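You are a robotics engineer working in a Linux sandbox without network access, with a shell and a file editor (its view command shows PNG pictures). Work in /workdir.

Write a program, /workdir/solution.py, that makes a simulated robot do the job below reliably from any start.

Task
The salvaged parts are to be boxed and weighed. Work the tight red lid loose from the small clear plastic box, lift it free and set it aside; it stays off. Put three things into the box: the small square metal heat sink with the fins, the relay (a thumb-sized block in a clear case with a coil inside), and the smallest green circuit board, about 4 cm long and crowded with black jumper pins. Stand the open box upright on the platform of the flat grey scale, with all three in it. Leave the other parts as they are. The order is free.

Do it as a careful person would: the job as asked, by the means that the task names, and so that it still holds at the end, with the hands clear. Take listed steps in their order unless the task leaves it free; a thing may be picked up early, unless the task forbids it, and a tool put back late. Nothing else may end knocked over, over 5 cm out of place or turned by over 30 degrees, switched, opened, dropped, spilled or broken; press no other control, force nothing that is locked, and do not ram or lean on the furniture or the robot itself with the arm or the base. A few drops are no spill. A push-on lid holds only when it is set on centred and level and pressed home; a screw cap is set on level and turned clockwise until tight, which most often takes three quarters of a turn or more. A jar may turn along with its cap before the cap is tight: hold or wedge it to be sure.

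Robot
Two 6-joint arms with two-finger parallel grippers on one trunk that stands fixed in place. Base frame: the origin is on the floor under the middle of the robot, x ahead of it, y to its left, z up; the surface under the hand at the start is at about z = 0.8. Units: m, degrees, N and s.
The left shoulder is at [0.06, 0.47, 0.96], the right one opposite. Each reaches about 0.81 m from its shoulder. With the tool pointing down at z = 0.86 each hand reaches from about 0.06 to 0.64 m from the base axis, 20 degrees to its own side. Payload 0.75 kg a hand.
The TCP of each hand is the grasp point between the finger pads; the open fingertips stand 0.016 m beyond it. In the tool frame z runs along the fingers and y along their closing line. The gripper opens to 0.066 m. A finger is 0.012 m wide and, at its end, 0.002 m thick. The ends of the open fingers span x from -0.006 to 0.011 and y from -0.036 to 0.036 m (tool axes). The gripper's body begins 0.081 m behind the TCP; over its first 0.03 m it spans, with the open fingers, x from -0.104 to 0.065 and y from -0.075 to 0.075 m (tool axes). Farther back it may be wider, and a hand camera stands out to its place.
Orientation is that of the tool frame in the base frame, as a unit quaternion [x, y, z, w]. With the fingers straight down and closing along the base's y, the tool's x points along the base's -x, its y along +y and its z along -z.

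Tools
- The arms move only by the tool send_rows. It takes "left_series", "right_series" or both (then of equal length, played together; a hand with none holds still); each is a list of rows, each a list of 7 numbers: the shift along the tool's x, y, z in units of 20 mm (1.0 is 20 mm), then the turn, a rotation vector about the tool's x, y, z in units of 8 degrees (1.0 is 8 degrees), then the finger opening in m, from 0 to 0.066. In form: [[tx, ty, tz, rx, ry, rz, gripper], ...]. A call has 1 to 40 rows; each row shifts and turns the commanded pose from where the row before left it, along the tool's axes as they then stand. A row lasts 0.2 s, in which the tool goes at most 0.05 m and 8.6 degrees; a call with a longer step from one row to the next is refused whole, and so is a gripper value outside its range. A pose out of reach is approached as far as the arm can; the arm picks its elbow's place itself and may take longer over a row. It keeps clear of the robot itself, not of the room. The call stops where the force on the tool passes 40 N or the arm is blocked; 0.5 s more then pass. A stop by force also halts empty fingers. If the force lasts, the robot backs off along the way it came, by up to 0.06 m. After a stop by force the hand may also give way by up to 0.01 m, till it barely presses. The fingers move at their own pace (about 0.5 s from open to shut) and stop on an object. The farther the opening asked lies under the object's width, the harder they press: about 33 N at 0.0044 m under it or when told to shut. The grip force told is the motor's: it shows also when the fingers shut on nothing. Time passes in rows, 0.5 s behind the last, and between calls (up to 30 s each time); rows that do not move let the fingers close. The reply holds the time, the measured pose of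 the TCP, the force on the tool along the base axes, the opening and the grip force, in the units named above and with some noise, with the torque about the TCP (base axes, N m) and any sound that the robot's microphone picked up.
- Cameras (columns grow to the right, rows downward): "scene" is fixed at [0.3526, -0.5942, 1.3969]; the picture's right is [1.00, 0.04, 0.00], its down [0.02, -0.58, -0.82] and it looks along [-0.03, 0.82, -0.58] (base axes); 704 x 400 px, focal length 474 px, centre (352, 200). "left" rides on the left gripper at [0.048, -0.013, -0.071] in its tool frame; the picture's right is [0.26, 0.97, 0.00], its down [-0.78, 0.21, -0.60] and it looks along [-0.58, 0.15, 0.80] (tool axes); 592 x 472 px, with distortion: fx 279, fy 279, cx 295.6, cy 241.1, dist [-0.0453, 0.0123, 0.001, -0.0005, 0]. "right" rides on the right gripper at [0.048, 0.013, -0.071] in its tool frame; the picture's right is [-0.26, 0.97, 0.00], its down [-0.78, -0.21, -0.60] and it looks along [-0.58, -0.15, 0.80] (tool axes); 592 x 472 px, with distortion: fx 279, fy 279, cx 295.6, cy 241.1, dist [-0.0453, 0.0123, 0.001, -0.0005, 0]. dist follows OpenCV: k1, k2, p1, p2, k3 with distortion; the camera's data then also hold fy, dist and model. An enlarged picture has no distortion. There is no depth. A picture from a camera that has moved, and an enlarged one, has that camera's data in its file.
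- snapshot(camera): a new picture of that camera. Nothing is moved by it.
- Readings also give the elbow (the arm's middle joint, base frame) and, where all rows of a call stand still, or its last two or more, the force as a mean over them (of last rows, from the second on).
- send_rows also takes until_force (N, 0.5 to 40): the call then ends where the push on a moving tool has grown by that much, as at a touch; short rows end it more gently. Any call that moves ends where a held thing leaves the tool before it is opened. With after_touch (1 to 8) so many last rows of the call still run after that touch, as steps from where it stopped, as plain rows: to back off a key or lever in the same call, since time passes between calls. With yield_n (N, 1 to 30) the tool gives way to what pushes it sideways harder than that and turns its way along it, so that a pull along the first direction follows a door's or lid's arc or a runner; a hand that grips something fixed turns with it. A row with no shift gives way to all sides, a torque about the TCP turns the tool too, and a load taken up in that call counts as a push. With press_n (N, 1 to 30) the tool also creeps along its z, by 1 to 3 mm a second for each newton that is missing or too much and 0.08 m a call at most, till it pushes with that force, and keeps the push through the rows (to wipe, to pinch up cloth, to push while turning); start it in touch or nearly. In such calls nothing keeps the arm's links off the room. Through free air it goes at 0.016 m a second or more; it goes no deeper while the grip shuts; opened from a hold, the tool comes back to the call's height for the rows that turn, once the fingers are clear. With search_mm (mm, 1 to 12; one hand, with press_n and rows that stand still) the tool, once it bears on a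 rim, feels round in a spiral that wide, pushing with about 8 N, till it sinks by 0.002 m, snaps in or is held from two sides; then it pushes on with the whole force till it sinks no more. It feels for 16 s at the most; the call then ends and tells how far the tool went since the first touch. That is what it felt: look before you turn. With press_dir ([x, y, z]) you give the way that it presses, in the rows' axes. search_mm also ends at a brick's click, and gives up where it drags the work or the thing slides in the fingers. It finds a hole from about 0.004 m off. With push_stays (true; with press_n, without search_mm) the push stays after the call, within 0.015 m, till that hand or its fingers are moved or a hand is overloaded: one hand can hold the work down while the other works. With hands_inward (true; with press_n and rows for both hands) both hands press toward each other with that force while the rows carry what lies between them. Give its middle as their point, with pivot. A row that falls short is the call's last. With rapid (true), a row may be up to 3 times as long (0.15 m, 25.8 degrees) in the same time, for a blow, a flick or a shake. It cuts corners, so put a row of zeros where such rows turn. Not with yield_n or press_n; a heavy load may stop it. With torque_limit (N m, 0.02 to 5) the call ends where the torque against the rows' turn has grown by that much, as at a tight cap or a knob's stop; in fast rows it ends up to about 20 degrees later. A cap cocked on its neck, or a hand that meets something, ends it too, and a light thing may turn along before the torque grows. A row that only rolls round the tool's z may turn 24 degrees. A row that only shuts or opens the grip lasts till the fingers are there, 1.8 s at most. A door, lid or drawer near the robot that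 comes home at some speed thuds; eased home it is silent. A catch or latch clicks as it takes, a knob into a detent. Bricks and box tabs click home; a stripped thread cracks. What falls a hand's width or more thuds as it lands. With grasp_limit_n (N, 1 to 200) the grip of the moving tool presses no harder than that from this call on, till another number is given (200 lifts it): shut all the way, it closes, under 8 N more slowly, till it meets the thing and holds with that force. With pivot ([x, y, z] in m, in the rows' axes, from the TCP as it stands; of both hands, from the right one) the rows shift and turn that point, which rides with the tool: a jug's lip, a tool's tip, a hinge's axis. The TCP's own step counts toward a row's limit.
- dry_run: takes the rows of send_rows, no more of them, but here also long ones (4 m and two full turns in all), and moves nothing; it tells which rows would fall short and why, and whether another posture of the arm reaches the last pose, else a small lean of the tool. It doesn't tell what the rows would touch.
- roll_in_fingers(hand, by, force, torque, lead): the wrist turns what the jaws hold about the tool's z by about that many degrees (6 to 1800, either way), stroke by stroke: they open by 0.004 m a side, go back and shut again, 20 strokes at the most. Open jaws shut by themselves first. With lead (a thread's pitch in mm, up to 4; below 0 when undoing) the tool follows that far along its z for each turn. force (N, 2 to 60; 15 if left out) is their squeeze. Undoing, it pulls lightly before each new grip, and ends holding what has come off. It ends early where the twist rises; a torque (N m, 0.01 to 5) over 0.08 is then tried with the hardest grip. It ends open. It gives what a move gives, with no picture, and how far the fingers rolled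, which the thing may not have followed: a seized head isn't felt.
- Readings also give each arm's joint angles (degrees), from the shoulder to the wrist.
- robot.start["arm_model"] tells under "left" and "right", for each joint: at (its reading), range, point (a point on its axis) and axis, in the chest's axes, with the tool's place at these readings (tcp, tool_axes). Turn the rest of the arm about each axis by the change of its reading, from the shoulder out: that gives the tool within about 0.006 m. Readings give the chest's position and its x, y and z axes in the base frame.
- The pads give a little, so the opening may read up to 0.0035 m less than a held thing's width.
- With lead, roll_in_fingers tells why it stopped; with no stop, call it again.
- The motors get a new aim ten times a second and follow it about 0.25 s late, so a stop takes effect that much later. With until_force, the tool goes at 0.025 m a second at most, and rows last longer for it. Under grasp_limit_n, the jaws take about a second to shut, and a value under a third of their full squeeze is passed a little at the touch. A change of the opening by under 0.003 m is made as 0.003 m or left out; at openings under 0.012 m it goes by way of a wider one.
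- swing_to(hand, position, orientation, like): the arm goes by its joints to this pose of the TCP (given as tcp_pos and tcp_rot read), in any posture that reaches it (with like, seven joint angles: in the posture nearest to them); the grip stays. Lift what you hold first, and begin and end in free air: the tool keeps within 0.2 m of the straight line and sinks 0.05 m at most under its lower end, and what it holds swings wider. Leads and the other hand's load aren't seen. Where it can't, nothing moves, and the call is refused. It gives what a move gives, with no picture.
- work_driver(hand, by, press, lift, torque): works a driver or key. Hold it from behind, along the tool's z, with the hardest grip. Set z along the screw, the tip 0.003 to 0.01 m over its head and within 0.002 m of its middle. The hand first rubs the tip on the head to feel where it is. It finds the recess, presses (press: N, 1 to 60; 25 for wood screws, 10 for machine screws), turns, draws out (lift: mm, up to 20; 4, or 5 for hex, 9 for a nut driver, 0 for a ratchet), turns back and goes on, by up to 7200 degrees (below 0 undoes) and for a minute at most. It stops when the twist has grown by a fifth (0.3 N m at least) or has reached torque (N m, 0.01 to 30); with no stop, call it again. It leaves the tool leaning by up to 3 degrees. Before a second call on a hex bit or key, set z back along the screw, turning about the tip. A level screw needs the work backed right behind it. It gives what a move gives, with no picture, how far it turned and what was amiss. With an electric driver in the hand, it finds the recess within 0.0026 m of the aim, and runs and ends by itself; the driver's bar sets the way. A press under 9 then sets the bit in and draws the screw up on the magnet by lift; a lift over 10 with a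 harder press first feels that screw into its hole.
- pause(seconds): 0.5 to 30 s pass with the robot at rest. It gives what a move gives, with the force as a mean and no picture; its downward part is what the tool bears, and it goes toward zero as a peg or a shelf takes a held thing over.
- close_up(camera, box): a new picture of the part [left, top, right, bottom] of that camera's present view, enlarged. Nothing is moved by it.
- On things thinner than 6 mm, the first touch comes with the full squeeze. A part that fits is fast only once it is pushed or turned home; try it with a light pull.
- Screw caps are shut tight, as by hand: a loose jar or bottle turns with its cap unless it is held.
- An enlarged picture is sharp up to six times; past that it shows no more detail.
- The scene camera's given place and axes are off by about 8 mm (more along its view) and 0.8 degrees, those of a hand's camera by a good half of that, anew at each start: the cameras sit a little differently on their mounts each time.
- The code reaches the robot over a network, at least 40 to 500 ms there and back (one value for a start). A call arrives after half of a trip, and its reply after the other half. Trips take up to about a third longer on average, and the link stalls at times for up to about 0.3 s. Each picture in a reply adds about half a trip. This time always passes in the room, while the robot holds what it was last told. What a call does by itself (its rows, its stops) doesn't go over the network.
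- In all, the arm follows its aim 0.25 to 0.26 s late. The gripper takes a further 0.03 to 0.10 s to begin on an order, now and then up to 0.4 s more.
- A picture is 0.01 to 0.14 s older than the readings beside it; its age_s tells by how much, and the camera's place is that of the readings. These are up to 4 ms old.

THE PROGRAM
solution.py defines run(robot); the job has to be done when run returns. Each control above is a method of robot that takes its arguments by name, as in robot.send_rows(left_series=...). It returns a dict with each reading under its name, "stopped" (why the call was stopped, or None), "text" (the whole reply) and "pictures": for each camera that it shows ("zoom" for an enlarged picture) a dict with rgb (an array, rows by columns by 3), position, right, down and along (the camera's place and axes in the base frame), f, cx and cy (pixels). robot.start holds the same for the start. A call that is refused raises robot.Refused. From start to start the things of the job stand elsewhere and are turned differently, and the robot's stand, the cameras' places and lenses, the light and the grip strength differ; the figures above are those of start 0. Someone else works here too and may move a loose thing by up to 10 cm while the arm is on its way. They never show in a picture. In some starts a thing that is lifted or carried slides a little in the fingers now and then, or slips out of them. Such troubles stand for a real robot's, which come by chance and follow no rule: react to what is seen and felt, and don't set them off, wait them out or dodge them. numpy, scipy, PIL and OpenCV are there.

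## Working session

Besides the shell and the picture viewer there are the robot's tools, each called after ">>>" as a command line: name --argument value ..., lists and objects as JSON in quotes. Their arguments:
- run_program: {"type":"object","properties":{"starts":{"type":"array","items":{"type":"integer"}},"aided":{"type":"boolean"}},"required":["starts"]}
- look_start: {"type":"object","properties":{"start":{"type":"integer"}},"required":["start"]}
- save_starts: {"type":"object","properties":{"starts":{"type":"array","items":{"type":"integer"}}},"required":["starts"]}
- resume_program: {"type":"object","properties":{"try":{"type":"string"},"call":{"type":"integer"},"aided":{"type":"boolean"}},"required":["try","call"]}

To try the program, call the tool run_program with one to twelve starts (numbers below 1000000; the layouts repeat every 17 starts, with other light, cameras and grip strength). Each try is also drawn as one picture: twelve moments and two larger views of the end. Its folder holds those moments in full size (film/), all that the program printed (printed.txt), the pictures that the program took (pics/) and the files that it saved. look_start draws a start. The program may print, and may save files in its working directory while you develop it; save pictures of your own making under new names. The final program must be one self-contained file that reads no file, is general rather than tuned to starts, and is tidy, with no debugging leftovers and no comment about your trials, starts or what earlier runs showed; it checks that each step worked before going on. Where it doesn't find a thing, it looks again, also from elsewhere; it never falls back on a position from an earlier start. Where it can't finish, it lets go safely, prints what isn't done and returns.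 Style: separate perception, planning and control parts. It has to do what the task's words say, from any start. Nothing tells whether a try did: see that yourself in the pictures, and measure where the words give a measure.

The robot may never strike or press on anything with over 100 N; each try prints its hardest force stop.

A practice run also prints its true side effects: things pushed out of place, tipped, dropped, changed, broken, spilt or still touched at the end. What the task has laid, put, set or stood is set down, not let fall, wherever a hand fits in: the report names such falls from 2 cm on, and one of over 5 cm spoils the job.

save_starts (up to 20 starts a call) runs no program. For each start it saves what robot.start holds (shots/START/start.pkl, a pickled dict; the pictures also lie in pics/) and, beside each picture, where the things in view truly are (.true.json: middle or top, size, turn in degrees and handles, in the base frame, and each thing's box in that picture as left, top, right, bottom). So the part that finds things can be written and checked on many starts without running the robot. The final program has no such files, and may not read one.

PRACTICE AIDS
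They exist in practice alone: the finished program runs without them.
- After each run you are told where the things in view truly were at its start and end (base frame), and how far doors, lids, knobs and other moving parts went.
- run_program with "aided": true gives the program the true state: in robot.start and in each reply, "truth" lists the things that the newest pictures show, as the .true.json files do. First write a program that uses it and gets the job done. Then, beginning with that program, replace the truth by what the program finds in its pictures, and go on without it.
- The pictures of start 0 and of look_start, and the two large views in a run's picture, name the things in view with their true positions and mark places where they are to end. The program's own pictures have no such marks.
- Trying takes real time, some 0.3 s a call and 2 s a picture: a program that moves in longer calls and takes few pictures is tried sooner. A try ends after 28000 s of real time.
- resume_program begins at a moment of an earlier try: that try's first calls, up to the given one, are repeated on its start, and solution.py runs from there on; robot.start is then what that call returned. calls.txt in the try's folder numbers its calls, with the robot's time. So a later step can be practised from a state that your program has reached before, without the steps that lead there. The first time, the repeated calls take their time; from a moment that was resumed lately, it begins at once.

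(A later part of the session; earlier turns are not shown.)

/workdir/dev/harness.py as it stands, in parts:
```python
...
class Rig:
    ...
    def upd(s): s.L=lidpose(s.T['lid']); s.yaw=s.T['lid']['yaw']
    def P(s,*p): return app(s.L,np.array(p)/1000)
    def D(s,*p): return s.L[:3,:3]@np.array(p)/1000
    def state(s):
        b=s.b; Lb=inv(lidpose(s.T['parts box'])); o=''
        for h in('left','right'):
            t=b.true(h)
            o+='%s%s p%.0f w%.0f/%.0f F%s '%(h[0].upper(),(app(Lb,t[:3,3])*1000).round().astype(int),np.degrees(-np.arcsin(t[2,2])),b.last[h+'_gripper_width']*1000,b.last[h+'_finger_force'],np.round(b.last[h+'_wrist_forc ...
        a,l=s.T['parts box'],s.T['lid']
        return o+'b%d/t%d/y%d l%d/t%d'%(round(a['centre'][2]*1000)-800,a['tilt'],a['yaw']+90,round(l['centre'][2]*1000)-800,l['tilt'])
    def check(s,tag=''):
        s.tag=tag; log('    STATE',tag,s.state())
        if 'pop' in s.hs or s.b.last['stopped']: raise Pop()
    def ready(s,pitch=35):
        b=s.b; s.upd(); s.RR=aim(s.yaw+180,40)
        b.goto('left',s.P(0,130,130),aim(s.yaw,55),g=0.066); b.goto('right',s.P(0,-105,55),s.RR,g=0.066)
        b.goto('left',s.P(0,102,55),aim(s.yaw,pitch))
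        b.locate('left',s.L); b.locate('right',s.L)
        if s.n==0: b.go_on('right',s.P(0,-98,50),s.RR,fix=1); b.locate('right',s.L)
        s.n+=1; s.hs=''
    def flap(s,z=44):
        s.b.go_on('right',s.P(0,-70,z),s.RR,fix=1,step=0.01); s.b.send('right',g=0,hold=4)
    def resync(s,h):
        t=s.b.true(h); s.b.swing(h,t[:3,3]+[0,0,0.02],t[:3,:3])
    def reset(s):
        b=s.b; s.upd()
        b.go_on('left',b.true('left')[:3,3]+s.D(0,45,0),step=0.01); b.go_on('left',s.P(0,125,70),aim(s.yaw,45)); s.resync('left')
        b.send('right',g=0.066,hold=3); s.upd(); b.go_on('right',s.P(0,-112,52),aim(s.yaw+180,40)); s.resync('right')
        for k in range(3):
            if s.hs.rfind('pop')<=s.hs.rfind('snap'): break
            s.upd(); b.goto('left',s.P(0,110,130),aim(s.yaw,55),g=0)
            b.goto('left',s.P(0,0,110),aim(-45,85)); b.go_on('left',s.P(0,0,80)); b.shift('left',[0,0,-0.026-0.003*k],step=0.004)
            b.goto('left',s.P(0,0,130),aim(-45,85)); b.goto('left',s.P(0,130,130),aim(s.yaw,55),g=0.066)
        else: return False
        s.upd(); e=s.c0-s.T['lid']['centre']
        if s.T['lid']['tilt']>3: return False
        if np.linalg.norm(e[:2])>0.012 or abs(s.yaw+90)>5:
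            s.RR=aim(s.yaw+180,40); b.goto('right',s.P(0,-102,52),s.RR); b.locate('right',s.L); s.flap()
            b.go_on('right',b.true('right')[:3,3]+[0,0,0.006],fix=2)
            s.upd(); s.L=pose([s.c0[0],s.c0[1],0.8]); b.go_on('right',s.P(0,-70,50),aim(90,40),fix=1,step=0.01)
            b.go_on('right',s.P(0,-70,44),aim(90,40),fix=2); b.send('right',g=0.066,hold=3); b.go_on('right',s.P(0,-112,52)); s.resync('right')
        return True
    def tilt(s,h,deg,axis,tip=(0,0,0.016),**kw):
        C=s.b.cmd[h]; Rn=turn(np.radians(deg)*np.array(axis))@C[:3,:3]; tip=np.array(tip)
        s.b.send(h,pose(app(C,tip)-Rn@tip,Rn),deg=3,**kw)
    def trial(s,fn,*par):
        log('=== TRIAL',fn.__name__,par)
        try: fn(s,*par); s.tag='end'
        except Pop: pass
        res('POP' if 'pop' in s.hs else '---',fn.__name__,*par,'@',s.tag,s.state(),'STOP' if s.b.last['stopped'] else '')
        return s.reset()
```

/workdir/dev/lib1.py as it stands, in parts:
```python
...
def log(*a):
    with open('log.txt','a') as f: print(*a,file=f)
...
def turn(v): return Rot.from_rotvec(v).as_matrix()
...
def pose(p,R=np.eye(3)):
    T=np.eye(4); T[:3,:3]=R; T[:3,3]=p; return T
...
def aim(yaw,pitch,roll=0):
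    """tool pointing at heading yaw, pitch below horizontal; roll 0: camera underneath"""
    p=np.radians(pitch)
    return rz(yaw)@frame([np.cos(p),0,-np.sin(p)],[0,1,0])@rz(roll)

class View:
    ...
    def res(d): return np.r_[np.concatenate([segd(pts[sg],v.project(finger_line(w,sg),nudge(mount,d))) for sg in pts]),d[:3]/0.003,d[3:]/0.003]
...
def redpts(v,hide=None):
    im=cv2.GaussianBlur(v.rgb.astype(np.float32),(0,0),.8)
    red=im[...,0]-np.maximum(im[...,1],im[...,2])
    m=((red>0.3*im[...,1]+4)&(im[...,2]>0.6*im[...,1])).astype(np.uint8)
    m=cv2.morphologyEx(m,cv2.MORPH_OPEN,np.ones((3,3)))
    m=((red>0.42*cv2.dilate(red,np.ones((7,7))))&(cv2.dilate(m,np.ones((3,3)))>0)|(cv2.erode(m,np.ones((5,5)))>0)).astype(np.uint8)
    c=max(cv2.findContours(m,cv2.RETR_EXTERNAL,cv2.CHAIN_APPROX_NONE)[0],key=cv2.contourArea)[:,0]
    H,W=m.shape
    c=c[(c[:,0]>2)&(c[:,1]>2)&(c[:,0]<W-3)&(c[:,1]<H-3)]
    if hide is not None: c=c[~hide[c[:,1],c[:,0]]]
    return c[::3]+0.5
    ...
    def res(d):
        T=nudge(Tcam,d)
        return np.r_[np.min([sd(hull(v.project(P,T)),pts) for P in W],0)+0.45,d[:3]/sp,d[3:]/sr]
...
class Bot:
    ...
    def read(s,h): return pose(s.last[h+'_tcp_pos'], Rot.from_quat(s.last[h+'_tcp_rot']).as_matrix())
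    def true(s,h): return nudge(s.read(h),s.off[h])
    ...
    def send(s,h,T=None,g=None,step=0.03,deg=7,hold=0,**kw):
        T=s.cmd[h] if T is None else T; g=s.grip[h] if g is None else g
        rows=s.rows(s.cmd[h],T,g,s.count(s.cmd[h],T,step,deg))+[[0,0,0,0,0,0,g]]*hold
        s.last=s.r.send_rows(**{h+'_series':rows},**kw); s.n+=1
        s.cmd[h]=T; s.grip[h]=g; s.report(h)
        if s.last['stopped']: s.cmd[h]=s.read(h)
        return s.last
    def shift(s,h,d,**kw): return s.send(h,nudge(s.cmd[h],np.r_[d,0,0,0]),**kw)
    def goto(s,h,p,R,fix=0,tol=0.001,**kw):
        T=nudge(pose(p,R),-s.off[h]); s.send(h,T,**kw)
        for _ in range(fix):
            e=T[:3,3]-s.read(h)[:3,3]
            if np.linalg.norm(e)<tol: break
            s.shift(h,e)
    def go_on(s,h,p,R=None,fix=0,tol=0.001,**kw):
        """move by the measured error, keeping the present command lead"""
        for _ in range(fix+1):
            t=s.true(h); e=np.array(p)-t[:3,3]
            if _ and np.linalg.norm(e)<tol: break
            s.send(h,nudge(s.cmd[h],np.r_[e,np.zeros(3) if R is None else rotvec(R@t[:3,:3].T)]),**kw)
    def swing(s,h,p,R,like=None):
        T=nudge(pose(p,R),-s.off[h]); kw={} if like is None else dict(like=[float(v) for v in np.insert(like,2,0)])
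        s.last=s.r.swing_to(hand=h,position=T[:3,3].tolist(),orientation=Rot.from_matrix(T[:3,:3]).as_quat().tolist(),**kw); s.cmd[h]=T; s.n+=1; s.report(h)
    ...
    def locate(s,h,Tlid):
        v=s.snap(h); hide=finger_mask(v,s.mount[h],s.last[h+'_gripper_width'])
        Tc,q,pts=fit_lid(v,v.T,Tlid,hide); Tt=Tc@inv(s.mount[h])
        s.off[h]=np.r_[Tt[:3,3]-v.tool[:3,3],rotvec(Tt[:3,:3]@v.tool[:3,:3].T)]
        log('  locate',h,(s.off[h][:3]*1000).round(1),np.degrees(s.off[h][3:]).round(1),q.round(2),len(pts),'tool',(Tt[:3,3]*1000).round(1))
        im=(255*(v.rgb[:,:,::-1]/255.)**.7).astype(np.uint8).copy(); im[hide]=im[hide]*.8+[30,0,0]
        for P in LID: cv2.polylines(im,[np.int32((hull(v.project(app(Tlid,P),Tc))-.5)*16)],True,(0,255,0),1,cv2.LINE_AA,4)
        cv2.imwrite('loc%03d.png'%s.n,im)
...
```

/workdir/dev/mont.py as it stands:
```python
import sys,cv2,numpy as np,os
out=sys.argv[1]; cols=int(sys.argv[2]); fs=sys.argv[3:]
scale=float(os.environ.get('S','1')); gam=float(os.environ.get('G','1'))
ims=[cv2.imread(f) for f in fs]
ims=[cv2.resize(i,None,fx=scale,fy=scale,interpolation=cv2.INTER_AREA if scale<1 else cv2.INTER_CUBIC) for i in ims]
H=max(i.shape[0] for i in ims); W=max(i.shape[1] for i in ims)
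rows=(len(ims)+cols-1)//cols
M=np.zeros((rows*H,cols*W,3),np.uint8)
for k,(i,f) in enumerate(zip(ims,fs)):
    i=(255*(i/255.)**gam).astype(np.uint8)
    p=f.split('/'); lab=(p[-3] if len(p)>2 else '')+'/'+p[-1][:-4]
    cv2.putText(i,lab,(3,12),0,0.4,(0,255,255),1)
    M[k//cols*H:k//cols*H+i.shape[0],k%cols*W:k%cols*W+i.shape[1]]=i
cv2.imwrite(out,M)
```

```bash
cd /workdir && cat > dev/e13.py <<'EOF'
def sq(s,h,act,sg):
    b=s.b; s.ready(35); R=aim(s.yaw,35)
    b.go_on('left',s.P(0,80,22),R,fix=1); s.flap()
    b.go_on('left',s.P(0,42,22),R,step=0.01,fix=1); s.check('at')
    b.shift('right',s.D(0,8,0),step=0.005); s.check('rpush')
    b.send('left',g=0,hold=4); s.check('shut')
    ax=s.L[:3,'xyz'.index(act[-1])]*sg
    for i in range(6):
        if act[0]=='t': b.shift(h,ax*0.005,step=0.005)
        elif act=='ry':
            C=b.cmd[h]; Q=turn(np.radians(5)*ax); c=s.P(0,0,36 if h=='right' else 12)-b.true(h)[:3,3]+b.read(h)[:3,3]
            b.send(h,pose(C[:3,3]+(Q-np.eye(3))@(b.read(h)[:3,3]-c),Q@C[:3,:3]),deg=3)
        else: s.tilt(h,5,ax,tip=(0,0,0.01))
        s.check(i)
def run(robot):
    s=Rig(robot)
    for h in ('right','left'):
        for act in ('tz','ry','tx','rz','rx'):
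            for sg in (1,-1):
                if not s.trial(sq,h,act,sg): return
EOF
cat dev/lib1.py dev/harness.py dev/e13.py > solution.py
```

```text
(no output)
```

>>> run_program --starts '[14]' --aided true

```text
start 14: the program ran to its end; ended at 88 s after 49 calls; force stops 0; side effects: none; picture: runs/020_start14/film.png
truly, at the start (base frame, m): parts box middle [0.42, -0.02, 0.826], turned -90.0 degrees; heat sink middle [0.382, 0.253, 0.807], turned -175.0 degrees; jumper board middle [0.537, 0.071, 0.811], turned -87.0 degrees; clear relay middle [0.598, -0.008, 0.812], turned -83.0 degrees; parts scale pan top [0.398, -0.25, 0.818], turned -90.0 degrees; lid middle [0.42, -0.02, 0.851], turned -90.0 degrees; parts scale middle [0.38, -0.25, 0.809], turned -90.0 degrees; parts scale tare button middle [0.294, -0.305, 0.819], slid to -0.0 (shut 0.0, open 0.002); 20-pin memory chip marked 006 middle [0.554, -0.049, 0.805], turned -102.0 degrees; tin signal modulator middle [0.578, -0.143, 0.813], turned -98.0 degrees; 20-pin memory chip marked 005 middle [0.564, -0.05, 0.805], turned -112.0 degrees; red wire middle [0.581, -0.167, 0.803]; orange wire middle [0.589, -0.166, 0.805]; 16-pin memory chip middle [0.578, -0.054, 0.805], turned -98.0 degrees; blue wire middle [0.59, -0.181, 0.804]; edge connector adapter middle [0.55, 0.002, 0.804], turned -95.0 degrees
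truly, at the end (base frame, m): parts box middle [0.417, -0.021, 0.826], turned -84.0 degrees; heat sink middle [0.382, 0.253, 0.807], turned -175.0 degrees; jumper board middle [0.537, 0.071, 0.811], turned -87.0 degrees; clear relay middle [0.598, -0.008, 0.812], turned -83.0 degrees; parts scale pan top [0.398, -0.25, 0.818], turned -90.0 degrees; lid middle [0.417, -0.021, 0.851], turned -84.0 degrees; parts scale middle [0.38, -0.25, 0.809], turned -90.0 degrees; tin signal modulator middle [0.578, -0.143, 0.813], turned -98.0 degrees; 20-pin memory chip marked 006 middle [0.554, -0.049, 0.805], turned -102.0 degrees; red wire middle [0.581, -0.167, 0.803]; 20-pin memory chip marked 005 middle [0.564, -0.05, 0.805], turned -112.0 degrees; orange wire middle [0.589, -0.166, 0.805]; blue wire middle [0.59, -0.181, 0.804]; 16-pin memory chip middle [0.578, -0.054, 0.805], turned -98.0 degrees; black wire middle [0.601, -0.172, 0.807]; black wire middle [0.602, -0.184, 0.808]
truly, parts that move: parts scale tare button slides from 0 (shut) to 2 (open) mm: -0 at the start, -0 to -0 on the way, -0 at the end; chip tester power switch slides from 0 (shut) to 12 (open) mm: 0 at the start, 0 to 0 on the way, 0 at the end; cell contact slider slides from 0 (shut) to 7 (open) mm: 0 at the start, 0 to 0 on the way, 0 at the end; cell tester load key slides from 0 (shut) to 2 (open) mm: -0 at the start, -0 to -0 on the way, -0 at the end
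```

```bash
cd /workdir && for d in runs/020*; do echo $d; cat $d/res.txt;  done
```

```text
runs/020_start14
POP sq right tz 1 @ shut L[ 3 45 20] p35 w62/31 F[-11  17   8] R[ -3 -67  44] p40 w49/34 F[-10 -16   6] b27/t1/y5 l56/t3 
```

```bash
cd /workdir && tail -42 runs/020_start14/log.txt | cut -c1-260
```

```text
11 l t28.1 p [422.8  78.  863.2] e [ 2.8 -4.   8.2] [-0.  -1.1 -0.5] F [2.7, -2.9, 3.9] w 0.066 0.2 q  box[420 -20 826 y-90 t0] lid[420 -20 851 y-90 t0] 
  locate left [-5.2 -1.2 -1.9] [ 2.9 -0.2  1. ] [0.25 0.59] 127 tool [418.3  76.2 861.2]
  locate right [-4.2  4.4 -0.2] [-1.6  1.3  1.6] [0.47 1.69] 131 tool [ 415.3 -121.5  858.6]
14 r t30.3 p [ 420.7 -116.1  853.5] e [-0.7  2.6  7.5] [ 0.9 -0.5  0.4] F [2.2, 1.2, 4.3] w 0.066 0.0 q  box[420 -20 826 y-90 t0] lid[420 -20 851 y-90 t0] 
15 r t31.3 p [ 422.3 -118.5  849.9] e [1.5 2.  7.4] [ 0.7 -0.6 -0.1] F [2.9, 0.4, 3.7] w 0.066 0.1 q  box[420 -20 826 y-90 t0] lid[420 -20 851 y-90 t0] 
  locate right [-5.4  7.1 -0. ] [-1.6  1.6 -0.6] [0.32 0.75] 116 tool [ 421.6 -117.2  849.5]
17 l t33.1 p [417.8  65.6 820.9] e [0.6 1.5 6.1] [-0.3 -0.5  0.2] F [-13.4, 14.0, 12.2] w 0.0658 0.1 q  box[420 -20 826 y-90 t0] lid[420 -20 851 y-90 t0] 
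18 l t34.4 p [420.2  58.9 821.1] e [0.9 0.3 5.3] [-0.3 -0.3  0.2] F [-12.3, 9.1, 6.9] w 0.066 0.0 q  box[420 -20 826 y-90 t0] lid[420 -20 851 y-90 t0] 
19 r t35.8 p [419.1 -93.2 840.9] e [ 0.  -1.7  3.2] [ 0.2  0.1 -0.4] F [-12.5, -7.4, 3.6] w 0.066 0.1 q  box[420 -20 826 y-90 t0] lid[420 -20 851 y-90 t0] 
20 r t36.9 p [419.2 -90.4 842.7] e [-0.8 -2.   1.9] [ 0.1  0.1 -0.2] F [-11.7, -6.6, 3.8] w 0.066 0.0 q  box[420 -20 826 y-90 t0] lid[420 -20 851 y-90 t0] 
21 r t38.9 p [419.4 -89.2 843.1] e [-0.6 -0.8  2.3] [ 0.2  0.  -0.2] F [-7.7, -6.7, 3.4] w 0.0488 33.0 q  box[420 -20 826 y-90 t0] lid[420 -20 851 y-90 t0] 
22 l t40.6 p [420.7  26.2 820.8] e [2.  4.  3.8] [-0.3 -0.   0.2] F [-12.8, 15.9, 7.8] w 0.066 0.2 q  box[420 -20 826 y-90 t0] lid[420 -20 851 y-90 t0] 
23 l t41.6 p [421.3  24.7 820.9] e [3.4 6.7 2.8] [ 0.  -0.1  0.2] F [-14.6, 21.4, 8.5] w 0.066 0.0 q  box[421 -20 826 y-90 t0] lid[421 -20 851 y-90 t0] 
    STATE at L[ 0 45 21] p35 w66/0 F[-15  21   8] R[ -1 -70  43] p40 w49/33 F[-7 -8  4] b26/t0/y0 l51/t0
24 r t42.9 p [422.5 -89.1 843.6] e [ 2.5 -8.7  2.8] [-0.4 -0.5 -0.3] F [-12.5, -17.3, 6.3] w 0.0488 33.0 q  box[422 -20 827 y-88 t0] lid[422 -20 852 y-89 t0] 
    STATE rpush L[ 2 44 21] p35 w66/0 F[-13  18   8] R[ -2 -69  44] p41 w49/33 F[-12 -17   6] b27/t0/y2 l52/t0
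25 l t44.9 p [421.1  23.5 820.4] e [3.2 5.5 2.3] [ 0.  -0.3  0.1] F [-11.0, 17.2, 8.2] w 0.0616 30.9 q  box[422 -22 827 y-85 t1] lid[422 -22 856 y-86 t3]  heard: pop
    STATE shut L[ 3 45 20] p35 w62/31 F[-11  17   8] R[ -3 -67  44] p40 w49/34 F[-10 -16   6] b27/t1/y5 l56/t3
26 l t47.1 p [418.2  51.3 820.7] e [  3.4 -11.6   2.6] [-0.7 -0.   0.2] F [1.7, -0.5, 0.7] w 0.0 25.6 q  box[415 -17 826 y-83 t0] lid[416 -21 868 y-86 t14] stopped in row 5 (left hand): the held thing left the tool; the commanded pose is now the measured one s
27 l t48.5 p [412.6 101.4 860.5] e [-0.6 -1.3 -9.5] [-0.1  0.8 -0.1] F [12.8, -8.7, -7.3] w 0.0 26.2 q  box[415 -17 826 y-83 t0] lid[416 -21 868 y-85 t14] 
28 l t49.6 p [407.9 105.1 857.5] e [ -4.7   3.7 -23. ] [1.5 2.1 0.2] F [2.4, -2.2, -7.8] w 0.0 25.5 q  box[415 -17 826 y-83 t0] lid[416 -21 868 y-86 t14] 
29 r t51.4 p [418.5 -82.4 844.1] e [-1.5 -2.   3.3] [-0.1 -0.2  0.1] F [-6.0, -2.0, 1.0] w 0.0658 0.1 q  box[415 -17 826 y-83 t0] lid[416 -21 860 y-85 t10] 
30 r t52.6 p [ 426.  -131.1  844.2] e [-1.2 -0.5 -4.5] [-0.4  0.4 -0.4] F [13.6, 7.7, -8.7] w 0.0658 0.1 q  box[415 -17 826 y-83 t0] lid[416 -21 860 y-85 t10] 
31 r t53.7 p [ 421.3 -134.3  842.6] e [ -4.7  -3.2 -21.6] [-1.3  2.1 -0. ] F [4.2, 2.7, -8.6] w 0.0658 0.0 q  box[415 -17 826 y-83 t0] lid[416 -21 860 y-85 t10] 
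32 l t55.1 p [402.5  93.8 904. ] e [ -3.9   5.2 -26. ] [1.7 2.2 0.3] F [-1.3, 0.9, -8.2] w 0.0 25.8 q  box[415 -17 826 y-83 t0] lid[416 -21 860 y-85 t10] 
33 l t57.8 p [415.1 -18.6 899.7] e [ -0.9   2.4 -10.3] [ 0.8  0.7 -0.2] F [-13.8, 18.3, -2.0] w 0.0 25.4 q  box[415 -17 826 y-83 t0] lid[416 -21 860 y-85 t10] 
34 l t58.8 p [415.7 -20.8 885. ] e [-1.1  2.5 -5.2] [ 0.6  0.6 -0.1] F [6.2, -6.0, 4.9] w 0.0 26.0 q  box[415 -17 826 y-83 t0] lid[416 -21 860 y-85 t10] 
35 l t61.1 p [417.  -25.2 880.4] e [ 0.2 -1.9 16.2] [-1.  -0.5 -0.2] F [11.1, -15.0, 22.6] w 0.0 25.9 q  box[415 -18 826 y-83 t0] lid[417 -24 860 y-85 t10] 
36 l t62.5 p [413.2 -19.5 921.7] e [-2.8  1.5 -8.3] [ 0.5  0.5 -0.2] F [-7.8, 10.8, -0.6] w 0.0 26.0 q  box[415 -18 826 y-83 t0] lid[416 -22 860 y-84 t10] 
37 l t65.0 p [403.3 108.7 908.7] e [ -1.3   0.2 -21.3] [ 1.8  1.9 -0.2] F [15.3, -9.8, -2.8] w 0.066 0.0 q  box[415 -18 826 y-83 t0] lid[416 -22 860 y-84 t10] 
38 l t66.6 p [399.4  91.1 918.2] e [ -5.1   3.7 -11.8] [ 0.9  1.1 -0.1] F [-9.7, 9.5, -0.5] w 0.0 23.4 q  box[415 -18 826 y-83 t0] lid[416 -22 860 y-84 t10] 
39 l t68.8 p [415.3 -20.1 902.3] e [-0.7  1.9 -7.7] [ 0.7  0.5 -0.4] F [-16.3, 20.4, -3.6] w 0.0 24.6 q  box[415 -18 826 y-83 t0] lid[416 -22 860 y-84 t10] 
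40 l t69.9 p [416.8 -22.2 884.5] e [ 0.2  1.6 -3.1] [ 0.6  0.5 -0.2] F [5.1, -5.0, 5.8] w 0.0 24.0 q  box[415 -18 826 y-83 t0] lid[416 -22 860 y-84 t10] 
41 l t72.3 p [418.8 -26.7 880.3] e [ 2.2 -2.9 21.7] [-1.2 -1.  -0.3] F [11.6, -14.5, 26.3] w 0.0 24.2 q  box[416 -18 826 y-83 t0] lid[418 -26 860 y-84 t10] 
42 l t73.7 p [414.8 -21.3 906.6] e [ -1.2   0.7 -23.4] [ 1.   0.6 -0.5] F [-4.6, 5.7, 1.2] w 0.0 23.7 q  box[416 -19 826 y-83 t0] lid[416 -25 860 y-83 t10] 
43 l t76.2 p [399.7 107.9 897.2] e [ -2.7   0.6 -32.8] [ 1.8  1.9 -0.1] F [13.5, -10.7, -4.2] w 0.066 0.1 q  box[415 -19 826 y-84 t0] lid[415 -19 853 y-83 t0] 
44 l t77.7 p [396.1  95.3 902.7] e [ -5.4   5.1 -27.3] [ 1.3  1.2 -0.4] F [-7.6, 7.0, -0.8] w 0.0 24.9 q  box[415 -19 826 y-84 t0] lid[415 -19 853 y-83 t0] 
45 l t80.0 p [413.  -15.4 888.1] e [ -2.    3.6 -21.9] [ 0.9  0.7 -0.1] F [-18.3, 24.0, -3.7] w 0.0 24.4 q  box[415 -19 826 y-84 t0] lid[415 -19 853 y-83 t0] 
46 l t81.0 p [415.5 -18.9 880.2] e [ -1.4   3.6 -21.6] [1.1 0.8 0. ] F [-21.0, 27.8, -4.3] w 0.0 24.0 q  box[415 -19 826 y-84 t0] lid[415 -19 853 y-83 t0] 
47 l t83.7 p [417.3 -22.4 871.7] e [0.4 0.1 1.9] [-0.2 -0.3  0. ] F [7.8, -7.7, 24.2] w 0.0 25.3 q  box[417 -21 826 y-84 t0] lid[417 -21 851 y-84 t0]  heard: snap
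48 l t85.1 p [413.8 -17.9 907.3] e [ -1.2   1.1 -22.7] [0.9 0.6 0. ] F [-16.6, 24.0, -3.2] w 0.0 25.0 q  box[417 -21 826 y-84 t0] lid[417 -21 851 y-84 t0] 
49 l t87.3 p [395.6 109.1 897.9] e [ -3.5  -1.  -32.1] [ 1.7  1.8 -0.2] F [13.5, -10.1, -3.6] w 0.066 0.0 q  box[417 -21 826 y-84 t0] lid[417 -21 851 y-84 t0] 
```

```bash
cd /workdir && python3 - <<'EOF'
s=open('dev/harness.py').read()
s=s.replace("""        b.go_on('left',b.true('left')[:3,3]+s.D(0,45,0),step=0.01); b.go_on('left',s.P(0,125,70),aim(s.yaw,45)); s.resync('left')
        b.send('right',g=0.066,hold=3); s.upd(); b.go_on('right',s.P(0,-112,52),aim(s.yaw+180,40)); s.resync('right')
        for k in range(3):
            if s.hs.rfind('pop')<=s.hs.rfind('snap'): break
            s.upd(); b.goto('left',s.P(0,110,130),aim(s.yaw,55),g=0)
            b.goto('left',s.P(0,0,110),aim(-45,85)); b.go_on('left',s.P(0,0,80)); b.shift('left',[0,0,-0.026-0.003*k],step=0.004)
            b.goto('left',s.P(0,0,130),aim(-45,85)); b.goto('left',s.P(0,130,130),aim(s.yaw,55),g=0.066)
        else: return False
""","""        if b.last['left_finger_force']>8 or b.grip['left']==0 and b.last['left_gripper_width']>0.01: b.send('left',g=0.066,hold=3)
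        for h,g in(('left',None),('right',0.066)):
            if g: b.send(h,g=g,hold=3); s.upd()
            sg=1 if h=='left' else -1; t=b.true(h)[:3,3]
            b.go_on(h,t+s.D(0,40*sg,2),step=0.01)
            if b.last['stopped']: b.go_on(h,t+s.D(0,40*sg,2),step=0.01)
            b.swing(h,s.P(0,120*sg,85 if sg>0 else 70),aim(s.yaw+(0 if sg>0 else 180),45))
        if s.hs.rfind('pop')>s.hs.rfind('snap'):
            s.upd(); b.goto('left',s.P(0,110,140),aim(s.yaw,55),g=0)
            b.goto('left',s.P(0,0,125),aim(-45,85)); b.go_on('left',s.P(0,0,84),fix=1)
            for k in range(5):
                b.shift('left',[0,0,-0.016 if k==0 else -0.005],step=0.004)
                if s.hs.rfind('pop')<s.hs.rfind('snap') or b.last['stopped']: break
            b.swing('left',s.P(0,0,145),aim(-45,85)); b.goto('left',s.P(0,130,130),aim(s.yaw,55),g=0.066)
            if s.hs.rfind('pop')>s.hs.rfind('snap'): return False
""")
open('dev/harness.py','w').write(s)
EOF
cat dev/lib1.py dev/harness.py dev/e13.py > solution.py
```

```text
(no output)
```

>>> run_program --starts '[14]' --aided true

```text
start 14: the program crashed; ended at 67 s after 37 calls; force stops 1, the hardest at 46 N; side effects: parts box/cap is still touched; picture: runs/021_start14/film.png
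truly, at the start (base frame, m): parts box middle [0.42, -0.02, 0.826], turned -90.0 degrees; heat sink middle [0.382, 0.253, 0.807], turned -175.0 degrees; jumper board middle [0.537, 0.071, 0.811], turned -87.0 degrees; clear relay middle [0.598, -0.008, 0.812], turned -83.0 degrees; parts scale pan top [0.398, -0.25, 0.818], turned -90.0 degrees; lid middle [0.42, -0.02, 0.851], turned -90.0 degrees; parts scale middle [0.38, -0.25, 0.809], turned -90.0 degrees; parts scale tare button middle [0.294, -0.305, 0.819], slid to -0.0 (shut 0.0, open 0.002); 20-pin memory chip marked 006 middle [0.554, -0.049, 0.805], turned -102.0 degrees; tin signal modulator middle [0.578, -0.143, 0.813], turned -98.0 degrees; 20-pin memory chip marked 005 middle [0.564, -0.05, 0.805], turned -112.0 degrees; red wire middle [0.581, -0.167, 0.803]; orange wire middle [0.589, -0.166, 0.805]; 16-pin memory chip middle [0.578, -0.054, 0.805], turned -98.0 degrees; blue wire middle [0.59, -0.181, 0.804]; edge connector adapter middle [0.55, 0.002, 0.804], turned -95.0 degrees
truly, at the end (base frame, m): parts box middle [0.423, -0.048, 0.826], turned -88.0 degrees; heat sink middle [0.382, 0.253, 0.807], turned -175.0 degrees; jumper board middle [0.537, 0.071, 0.811], turned -87.0 degrees; clear relay middle [0.598, -0.008, 0.812], turned -83.0 degrees; lid middle [0.423, -0.048, 0.851], turned -88.0 degrees; parts scale middle [0.378, -0.257, 0.809], turned -88.0 degrees; 20-pin memory chip marked 006 middle [0.554, -0.049, 0.805], turned -102.0 degrees; edge connector adapter middle [0.55, 0.002, 0.804], turned -95.0 degrees; 20-pin memory chip marked 005 middle [0.564, -0.05, 0.805], turned -112.0 degrees; 16-pin memory chip middle [0.578, -0.054, 0.805], turned -98.0 degrees;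 slot cover middle [0.597, -0.078, 0.805], turned -59.0 degrees; tin signal modulator middle [0.578, -0.143, 0.813], turned -98.0 degrees; red wire middle [0.581, -0.167, 0.803]; orange wire middle [0.589, -0.166, 0.805]; nylon plug middle [0.618, -0.055, 0.808], turned -66.0 degrees; blue wire middle [0.59, -0.181, 0.804]
truly, parts that move: parts scale tare button slides from 0 (shut) to 2 (open) mm: -0 at the start, -0 to -0 on the way, -0 at the end; chip tester power switch slides from 0 (shut) to 12 (open) mm: 0 at the start, 0 to 0 on the way, 0 at the end; cell contact slider slides from 0 (shut) to 7 (open) mm: 0 at the start, 0 to 0 on the way, 0 at the end; cell tester load key slides from 0 (shut) to 2 (open) mm: -0 at the start, -0 to -0 on the way, -0 at the end
Traceback (most recent call last):
  File "solution.py", line 300, in run
    if not s.trial(sq,h,act,sg): return
           ~~~~~~~^^^^^^^^^^^^^
  File "solution.py", line 280, in trial
    return s.reset()
           ~~~~~~~^^
  File "solution.py", line 262, in reset
    b.swing('left',s.P(0,0,145),aim(-45,85)); b.goto('left',s.P(0,130,130),aim(s.yaw,55),g=0.066)
    ~~~~~~~^^^^^^^^^^^^^^^^^^^^^^^^^^^^^^^^^
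  File "solution.py", line 176, in swing
    s.last=s.r.swing_to(hand=h,position=T[:3,3].tolist(),orientation=Rot.from_matrix(T[:3,:3]).as_quat().tolist(),**kw); s.cmd[h]=T; s.n+=1; s.report(h)
           ~~~~~~~~~~~~^^^^^^^^^^^^^^^^^^^^^^^^^^^^^^^^^^^^^^^^^^^^^^^^^^^^^^^^^^^^^^^^^^^^^^^^^^^^^^^^^^^^^^^^^^^^^^^^
Refused: it found no way there; nothing moved
```

```bash
cd /workdir && for d in runs/021*; do echo $d; cat $d/res.txt;  done
```

```text
runs/021_start14
POP sq right tz 1 @ shut L[ 6 72 22] p35 w0/26 F[-3  2  1] R[-17 -63  57] p32 w0/25 F[-1 -1 -1] b26/t0/y10 l53/t0 STOP
```

```bash
cd /workdir && tail -22 runs/021_start14/log.txt | cut -c1-420; grep -n "stopped\|back" runs/021_start14/calls.txt | head
```

```text
18 l t35.4 p [420.2  60.5 820.8] e [1.  1.9 4.2] [-0.3 -0.1  0.3] F [-10.5, 9.2, 7.7] w 0.066 0.2 q  box[420 -20 826 y-90 t0] lid[420 -20 851 y-90 t0] 
19 r t36.5 p [ 424.5 -123.7  853.1] e [ 7.9 -2.2 -9. ] [-8.2 44.2 36.6] F [4.0, 3.1, -9.3] w 0.066 0.0 q  box[420 -20 826 y-90 t0] lid[420 -20 851 y-90 t0] 
20 r t37.5 p [ 426.3 -123.7  854.3] e [ 14.2 -36.    1.3] [-4.4 61.  42.7] F [9.2, 4.1, -7.8] w 0.066 0.1 q  box[420 -20 826 y-90 t0] lid[420 -20 851 y-90 t0] 
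21 r t39.8 p [ 425.9 -123.4  854.4] e [ 13.8 -35.7   1.4] [-4.4 61.  42.7] F [7.8, 4.9, -8.7] w 0.0 25.4 q  box[420 -20 826 y-90 t0] lid[420 -20 851 y-90 t0] 
22 l t41.4 p [419.1  23.3 821.9] e [-0.5  1.4  4.1] [-0.5 -0.3  0.1] F [-11.5, 10.2, 5.5] w 0.066 0.1 q  box[419 -23 826 y-92 t0] lid[419 -23 851 y-92 t0] 
23 l t42.5 p [419.8  21.1 821.7] e [-0.7  0.5  3.7] [-0.3  0.   0. ] F [-12.5, 10.3, 5.4] w 0.066 0.1 q  box[419 -24 826 y-92 t0] lid[419 -24 851 y-92 t0] 
    STATE at L[-1 45 22] p35 w66/0 F[-12  10   5] R[ 10 -99  55] p32 w0/25 F[ 7  4 -8] b26/t0/y-2 l51/t0
24 r t43.8 p [ 421.7 -118.3  856.5] e [  9.6 -38.6   3.5] [-4.2 61.1 42.7] F [7.6, 2.6, -10.2] w 0.0 24.8 q  box[419 -24 826 y-93 t0] lid[419 -24 851 y-93 t0] 
    STATE rpush L[-1 45 21] p35 w66/0 F[-12  10   5] R[  8 -94  57] p32 w0/25 F[  8   3 -10] b26/t0/y-3 l51/t0
25 l t46.1 p [420.6  19.4 821.7] e [ 0.1 -1.2  3.7] [-0.3 -0.3  0.1] F [-3.2, 1.8, 1.2] w 0.0 25.6 q  box[427 -53 826 y-80 t0] lid[427 -54 853 y-81 t0] stopped in row 3 (left hand): the held thing left the tool; the commanded pose is now the measured one heard: pop stopped in row 3 (left hand): the held thing left the tool; the commanded pose is now the measured one
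    STATE shut L[ 6 72 22] p35 w0/26 F[-3  2  1] R[-17 -63  57] p32 w0/25 F[-1 -1 -1] b26/t0/y10 l53/t0
26 l t48.1 p [420.5  19.7 821.5] e [-0.1  0.3 -0.2] [ 0.2 -0.  -0.1] F [-0.9, 1.3, -0.2] w 0.066 0.0 q  box[427 -53 826 y-80 t0] lid[427 -54 853 y-81 t0] 
27 l t50.0 p [412.4  53.2 820.6] e [-1.9 -5.7 -3.1] [-0.1 -0.3 -0.7] F [11.5, -13.4, -4.8] w 0.066 0.0 q  box[427 -53 826 y-80 t0] lid[427 -54 853 y-81 t0] 
28 l t51.4 p [405.7  66.3 863.7] e [ -2.5   1.8 -21.3] [ 1.2  2.2 -0.3] F [14.3, -9.5, -7.2] w 0.066 0.1 q  box[427 -53 826 y-80 t0] lid[427 -54 853 y-81 t0] 
29 r t53.5 p [ 421.7 -118.   857. ] e [  9.6 -38.3   4. ] [-4.1 61.1 42.7] F [-0.5, -1.0, -0.7] w 0.066 0.0 q  box[423 -48 826 y-88 t0] lid[423 -47 853 y-88 t0] 
30 r t55.3 p [ 445.2 -146.5  847.8] e [ 31.7 -26.8  -7.2] [-4.4 60.9 42.6] F [-10.1, -3.4, 6.2] w 0.066 0.1 q  box[423 -48 826 y-88 t0] lid[423 -47 853 y-88 t0] 
31 r t58.1 p [ 388.5 -138.3  835. ] e [-38.7  28.6 -35. ] [-14.5  15.8   9.4] F [-8.3, -3.6, 3.4] w 0.066 0.0 q  box[423 -48 826 y-88 t0] lid[423 -47 853 y-88 t0] stopped (right hand): the force on the tool passed its limit at 46 N (the readings are from after the stop); the commanded pose is now the measured one stops so far: 1, the hardest at 46 N stopped (right hand): the force on the tool passed its limit at 46 N
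32 l t59.9 p [416.1  68.5 904.1] e [ -3.1   5.6 -35.9] [2.3 2.9 0.3] F [-3.4, 3.4, -7.7] w 0.0 25.9 q  box[423 -48 826 y-88 t0] lid[423 -47 853 y-88 t0]  stops so far: 1, the hardest at 46 N
33 l t62.1 p [422.7 -27.1 906.1] e [ -0.3  19.9 -18.9] [-3.2 -0.3 -6.3] F [-14.1, 18.7, -1.9] w 0.0 25.6 q  box[423 -48 826 y-88 t0] lid[423 -47 853 y-88 t0]  stops so far: 1, the hardest at 46 N
34 l t63.4 p [420.3 -32.2 897.3] e [-3.  34.7 -5.7] [-2.9 -0.2 -6.1] F [-7.4, 10.2, -0.1] w 0.0 26.2 q  box[423 -48 826 y-88 t0] lid[423 -47 853 y-88 t0]  stops so far: 1, the hardest at 46 N
35 l t64.5 p [420.2 -33.5 895.8] e [-5.8 48.3  6.1] [-3.  -0.3 -6.1] F [-5.6, 8.4, 1.3] w 0.0 25.5 q  box[423 -48 826 y-88 t0] lid[423 -47 853 y-88 t0]  stops so far: 1, the hardest at 46 N
36 l t66.3 p [419.6 -33.4 872.2] e [-6.4 48.4 -1.5] [-2.4  0.2 -5.9] F [16.6, -21.7, 6.3] w 0.0 25.5 q  box[423 -48 826 y-88 t0] lid[423 -48 851 y-88 t0]  heard: snap stops so far: 1, the hardest at 46 N
```

```bash
cd /workdir && grep -n "locate\|mount" runs/021_start14/log.txt | cut -c1-200; ls runs/021_start14/*.png; G=1 python3 dev/mont.py dev/a.png 3 runs/021_start14/loc*.png
```

```text
3:mount [ 6.2709 -1.5429  0.1314] [ 0.0261 -0.1313 -0.1597] 0.0818804249314787
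7:mount [ 8.5251  1.1411 -5.3571] [0.0927 0.3298 0.2138] 0.08251443387256001
13:  locate left [-5.4 -1.6 -2.1] [ 2.1 -0.3  1.5] [0.28 0.64] 127 tool [417.6  75.8 860.2]
14:  locate right [  2.8  44.9 -11.7] [-12.3  29.8  35.5] [ 7.15 22.21] 184 tool [421.3 -81.5 846.5]
17:  locate right [ 5.3 23.1  1.5] [-0.1 29.7 31.8] [ 6.2  20.37] 230 tool [ 425.9 -125.2  852.7]
runs/021_start14/film.png
runs/021_start14/loc012.png
runs/021_start14/loc013.png
runs/021_start14/loc016.png
```

View /workdir/dev/a.png

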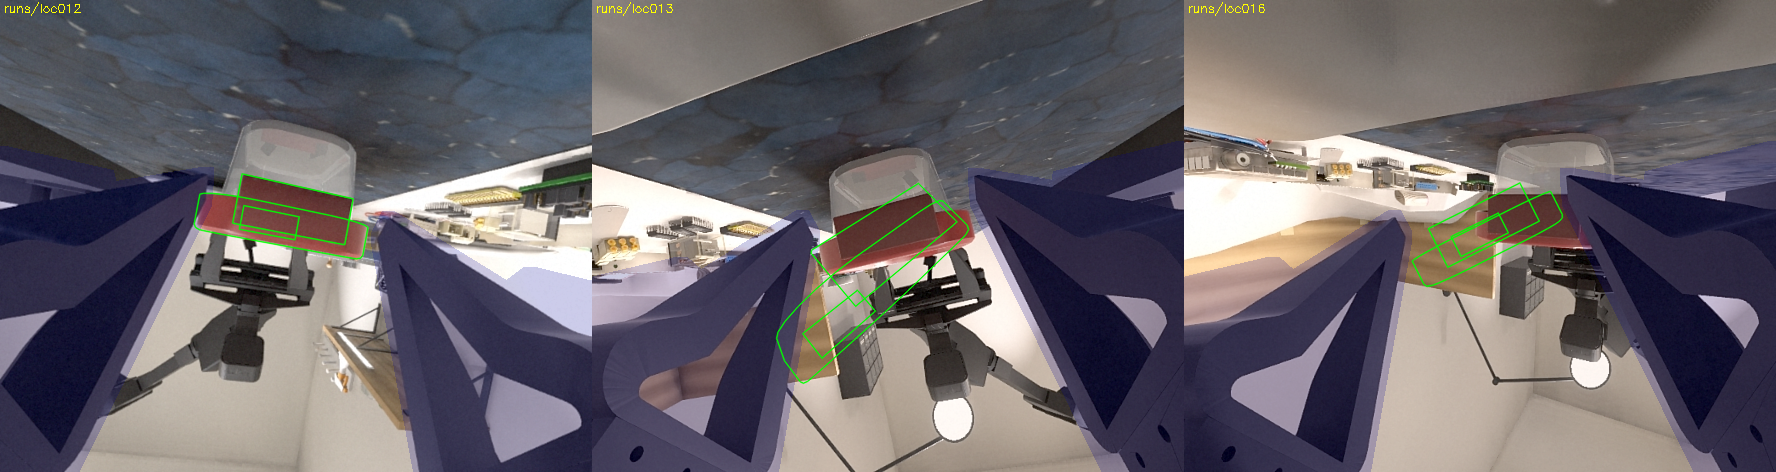

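```bash
cd /workdir && python3 - <<'EOF'
s=open('dev/lib1.py').read()
s=s.replace("red=im[...,0]-np.maximum(im[...,1],im[...,2])\n","red=im[...,0]-im[...,1]-1.5*np.maximum(im[...,1]-im[...,2],0)-np.maximum(im[...,2]-im[...,1],0)\n")
s=s.replace("m=((red>0.3*im[...,1]+4)&(im[...,2]>0.6*im[...,1])).astype(np.uint8)","m=(red>0.2*im[...,1]+4).astype(np.uint8)")
s=s.replace("""        s.off[h]=np.r_[Tt[:3,3]""","""        if q[0]>1.5: log('BAD FIT',q); return
        s.off[h]=np.r_[Tt[:3,3]""")
open('dev/lib1.py','w').write(s)
s=open('dev/harness.py').read()
s=s.replace("b.swing(h,s.P(0,120*sg,85 if sg>0 else 70),aim(s.yaw+(0 if sg>0 else 180),45))","b.goto(h,s.P(0,120*sg,85 if sg>0 else 70),aim(s.yaw+(0 if sg>0 else 180),45))")
s=s.replace("b.swing('left',s.P(0,0,145),aim(-45,85))","b.goto('left',s.P(0,0,145),aim(-45,85))")
s=s.replace("; s.resync('right')","")
open('dev/harness.py','w').write(s)
s=open('dev/lib1.py').read()
s=s.replace("""        if s.last['stopped']: s.cmd[h]=s.read(h)
""","""        if s.last['stopped']:
            for k in s.cmd:
                if k==h or 'measured one' in s.last['stopped'] and '(%s hand)'%k in s.last['stopped']: s.cmd[k]=s.read(k)
""")
open('dev/lib1.py','w').write(s)
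EOF
cat > dev/e14.py <<'EOF'
def tub(s,wr,y,z,both):
    b=s.b; s.ready(35); R=aim(s.yaw,35)
    b.go_on('left',s.P(0,80,z),R,fix=1)
    b.send('right',g=wr/1000,hold=1); b.go_on('right',s.P(0,-85,23),s.RR,fix=1)
    b.go_on('right',s.P(0,{66:-44,0:-69}[wr],23),s.RR,fix=1,step=0.01)
    b.go_on('left',s.P(0,y,z),R,step=0.01,fix=1); s.check('at')
    b.shift('right',s.D(0,8,0),step=0.005); s.check('rpush')
    for i in range(2):
        b.send('left',g=0.055,hold=4); s.check('shut%d'%i)
        if both:
            b.send('right',g=0.055,hold=4); s.check('rshut%d'%i)
            b.send('right',g=0.066,hold=3); s.check('ropen%d'%i)
        b.send('left',g=0.066,hold=3); s.check('open%d'%i)
def run(robot):
    s=Rig(robot)
    for par in [(66,42,22,0),(66,42,22,1),(0,42,22,0),(66,42,20,1),(66,40,22,1),(0,42,20,0),(66,42,25,1),(66,42,22,1)]:
        if not s.trial(tub,*par): return
EOF
cat dev/lib1.py dev/harness.py dev/e14.py > solution.py
```

```text
(no output)
```

>>> run_program --starts '[14]' --aided true

```text
start 14: the program ran to its end; ended at 296 s after 206 calls; force stops 1, the hardest at 40 N; side effects: parts box tipped; parts box is still touched; picture: runs/022_start14/film.png
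truly, at the start (base frame, m): parts box middle [0.42, -0.02, 0.826], turned -90.0 degrees; heat sink middle [0.382, 0.253, 0.807], turned -175.0 degrees; jumper board middle [0.537, 0.071, 0.811], turned -87.0 degrees; clear relay middle [0.598, -0.008, 0.812], turned -83.0 degrees; parts scale pan top [0.398, -0.25, 0.818], turned -90.0 degrees; lid middle [0.42, -0.02, 0.851], turned -90.0 degrees; parts scale middle [0.38, -0.25, 0.809], turned -90.0 degrees; parts scale tare button middle [0.294, -0.305, 0.819], slid to -0.0 (shut 0.0, open 0.002); 20-pin memory chip marked 006 middle [0.554, -0.049, 0.805], turned -102.0 degrees; tin signal modulator middle [0.578, -0.143, 0.813], turned -98.0 degrees; 20-pin memory chip marked 005 middle [0.564, -0.05, 0.805], turned -112.0 degrees; red wire middle [0.581, -0.167, 0.803]; orange wire middle [0.589, -0.166, 0.805]; 16-pin memory chip middle [0.578, -0.054, 0.805], turned -98.0 degrees; blue wire middle [0.59, -0.181, 0.804]; edge connector adapter middle [0.55, 0.002, 0.804], turned -95.0 degrees
truly, at the end (base frame, m): parts box middle [0.424, -0.11, 0.854], turned -97.0 degrees; heat sink middle [0.382, 0.253, 0.807], turned -175.0 degrees; jumper board middle [0.537, 0.071, 0.811], turned -87.0 degrees; clear relay middle [0.598, -0.008, 0.812], turned -83.0 degrees; parts scale pan top [0.398, -0.25, 0.818], turned -90.0 degrees; lid middle [0.425, -0.093, 0.874], turned -97.0 degrees; parts scale middle [0.38, -0.25, 0.809], turned -90.0 degrees; glue flake middle [0.521, -0.167, 0.802], turned -70.0 degrees; tin signal modulator middle [0.578, -0.143, 0.813], turned -98.0 degrees; red wire middle [0.581, -0.167, 0.803]; orange wire middle [0.589, -0.166, 0.805]; 20-pin memory chip marked 006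 middle [0.554, -0.049, 0.805], turned -102.0 degrees; blue wire middle [0.59, -0.181, 0.804]; 20-pin memory chip marked 005 middle [0.564, -0.05, 0.805], turned -112.0 degrees; black wire middle [0.601, -0.172, 0.807]; black wire middle [0.602, -0.184, 0.808]
truly, parts that move: parts scale tare button slides from 0 (shut) to 2 (open) mm: -0 at the start, -0 to -0 on the way, -0 at the end; chip tester power switch slides from 0 (shut) to 12 (open) mm: 0 at the start, 0 to 0 on the way, 0 at the end; cell contact slider slides from 0 (shut) to 7 (open) mm: 0 at the start, 0 to 0 on the way, 0 at the end; cell tester load key slides from 0 (shut) to 2 (open) mm: -0 at the start, -0 to -0 on the way, -0 at the end
```

```bash
cd /workdir && for d in runs/022*; do echo $d; cat $d/res.txt; grep -c BAD $d/log.txt; done
```

```text
runs/022_start14
POP tub 66 42 22 0 @ shut1 L[-7 46 21] p35 w59/28 F[3 6 4] R[  3 -34  21] p40 w66/0 F[-11 -10   7] b27/t2/y-13 l55/t2 
POP tub 66 42 22 1 @ shut0 L[-7 46 21] p35 w60/32 F[-4 12  6] R[  3 -36  21] p41 w66/1 F[-14 -14   7] b27/t1/y-12 l52/t1 
POP tub 0 42 22 0 @ shut0 L[-7 50 25] p35 w59/20 F[-3 10  4] R[ 12 -65  22] p40 w0/23 F[-10 -13   4] b28/t3/y-11 l53/t3 
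POP tub 66 42 20 1 @ rshut0 L[ 3 45 20] p35 w60/29 F[-3 10 10] R[ -4 -38  21] p40 w64/27 F[ -7 -14   6] b27/t1/y12 l52/t1 
POP tub 66 40 22 1 @ shut0 L[-4 51 18] p35 w53/1 F[ 4 -1 -2] R[ -1 -38  20] p40 w66/1 F[-3 -1  0] b28/t1/y-3 l54/t1 STOP
0
```

```bash
cd /workdir && cat > dev/e15.py <<'EOF'
def skew(s,back,d,x,y,z,p,g):
    b=s.b; s.ready(38); R=aim(s.yaw+d,p); bk=s.D(-1000*np.sin(np.radians(d)),1000*np.cos(np.radians(d)),0)
    b.go_on('left',s.P(x,y,z)+bk*0.04,R,fix=1)
    if back=='flap': s.flap()
    if back=='V':
        RR=aim(s.yaw+180,43); b.send('right',g=0.036,hold=1); b.go_on('right',s.P(0,-85,21),RR,fix=1); b.go_on('right',s.P(0,-59,20),RR,fix=1,step=0.01)
    b.go_on('left',s.P(x,y,z),R,step=0.01,fix=1); s.check('at'); res('       at',s.state())
    if back!='none': b.shift('right',s.D(0,6,0),step=0.005); s.check('rpush')
    b.send('left',g=g/1000,hold=4); s.check('shut')
def run(robot):
    s=Rig(robot)
    for back in('V','flap','none'):
      for par in [(13,-7,44,22,35,48),(13,-7,42,24,50,48),(13,-7,45,17,33,48),(13,-7,43,22,42,48),(22,-11,43,22,35,45)]:
        if not s.trial(skew,back,*par): return
EOF
cat dev/lib1.py dev/harness.py dev/e15.py > solution.py
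```

```text
(no output)
```

>>> run_program --starts '[14]' --aided true

```text
start 14: the program ran to its end; ended at 578 s after 413 calls; force stops 4, the hardest at 40 N; side effects: none; picture: runs/023_start14/film.png
truly, at the start (base frame, m): parts box middle [0.42, -0.02, 0.826], turned -90.0 degrees; heat sink middle [0.382, 0.253, 0.807], turned -175.0 degrees; jumper board middle [0.537, 0.071, 0.811], turned -87.0 degrees; clear relay middle [0.598, -0.008, 0.812], turned -83.0 degrees; parts scale pan top [0.398, -0.25, 0.818], turned -90.0 degrees; lid middle [0.42, -0.02, 0.851], turned -90.0 degrees; parts scale middle [0.38, -0.25, 0.809], turned -90.0 degrees; parts scale tare button middle [0.294, -0.305, 0.819], slid to -0.0 (shut 0.0, open 0.002); 20-pin memory chip marked 006 middle [0.554, -0.049, 0.805], turned -102.0 degrees; tin signal modulator middle [0.578, -0.143, 0.813], turned -98.0 degrees; 20-pin memory chip marked 005 middle [0.564, -0.05, 0.805], turned -112.0 degrees; red wire middle [0.581, -0.167, 0.803]; orange wire middle [0.589, -0.166, 0.805]; 16-pin memory chip middle [0.578, -0.054, 0.805], turned -98.0 degrees; blue wire middle [0.59, -0.181, 0.804]; edge connector adapter middle [0.55, 0.002, 0.804], turned -95.0 degrees
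truly, at the end (base frame, m): parts box middle [0.42, -0.021, 0.826], turned -89.0 degrees; heat sink middle [0.382, 0.253, 0.807], turned -175.0 degrees; jumper board middle [0.537, 0.071, 0.811], turned -87.0 degrees; clear relay middle [0.598, -0.008, 0.812], turned -83.0 degrees; parts scale pan top [0.398, -0.251, 0.818], turned -90.0 degrees; lid middle [0.42, -0.021, 0.851], turned -89.0 degrees; parts scale middle [0.38, -0.251, 0.809], turned -90.0 degrees; 20-pin memory chip marked 006 middle [0.554, -0.049, 0.805], turned -102.0 degrees; tin signal modulator middle [0.578, -0.143, 0.813], turned -98.0 degrees; red wire middle [0.581, -0.167, 0.803]; 20-pin memory chip marked 005 middle [0.564, -0.05, 0.805], turned -112.0 degrees; edge connector adapter middle [0.55, 0.002, 0.804], turned -95.0 degrees; orange wire middle [0.589, -0.166, 0.805]; 16-pin memory chip middle [0.578, -0.054, 0.805], turned -98.0 degrees; blue wire middle [0.59, -0.181, 0.804]; black wire middle [0.601, -0.172, 0.807]
truly, parts that move: parts scale tare button slides from 0 (shut) to 2 (open) mm: -0 at the start, -0 to -0 on the way, -0 at the end; chip tester power switch slides from 0 (shut) to 12 (open) mm: 0 at the start, 0 to 0 on the way, 0 at the end; cell contact slider slides from 0 (shut) to 7 (open) mm: 0 at the start, 0 to 0 on the way, 0 at the end; cell tester load key slides from 0 (shut) to 2 (open) mm: -0 at the start, -0 to -0 on the way, -0 at the end
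```

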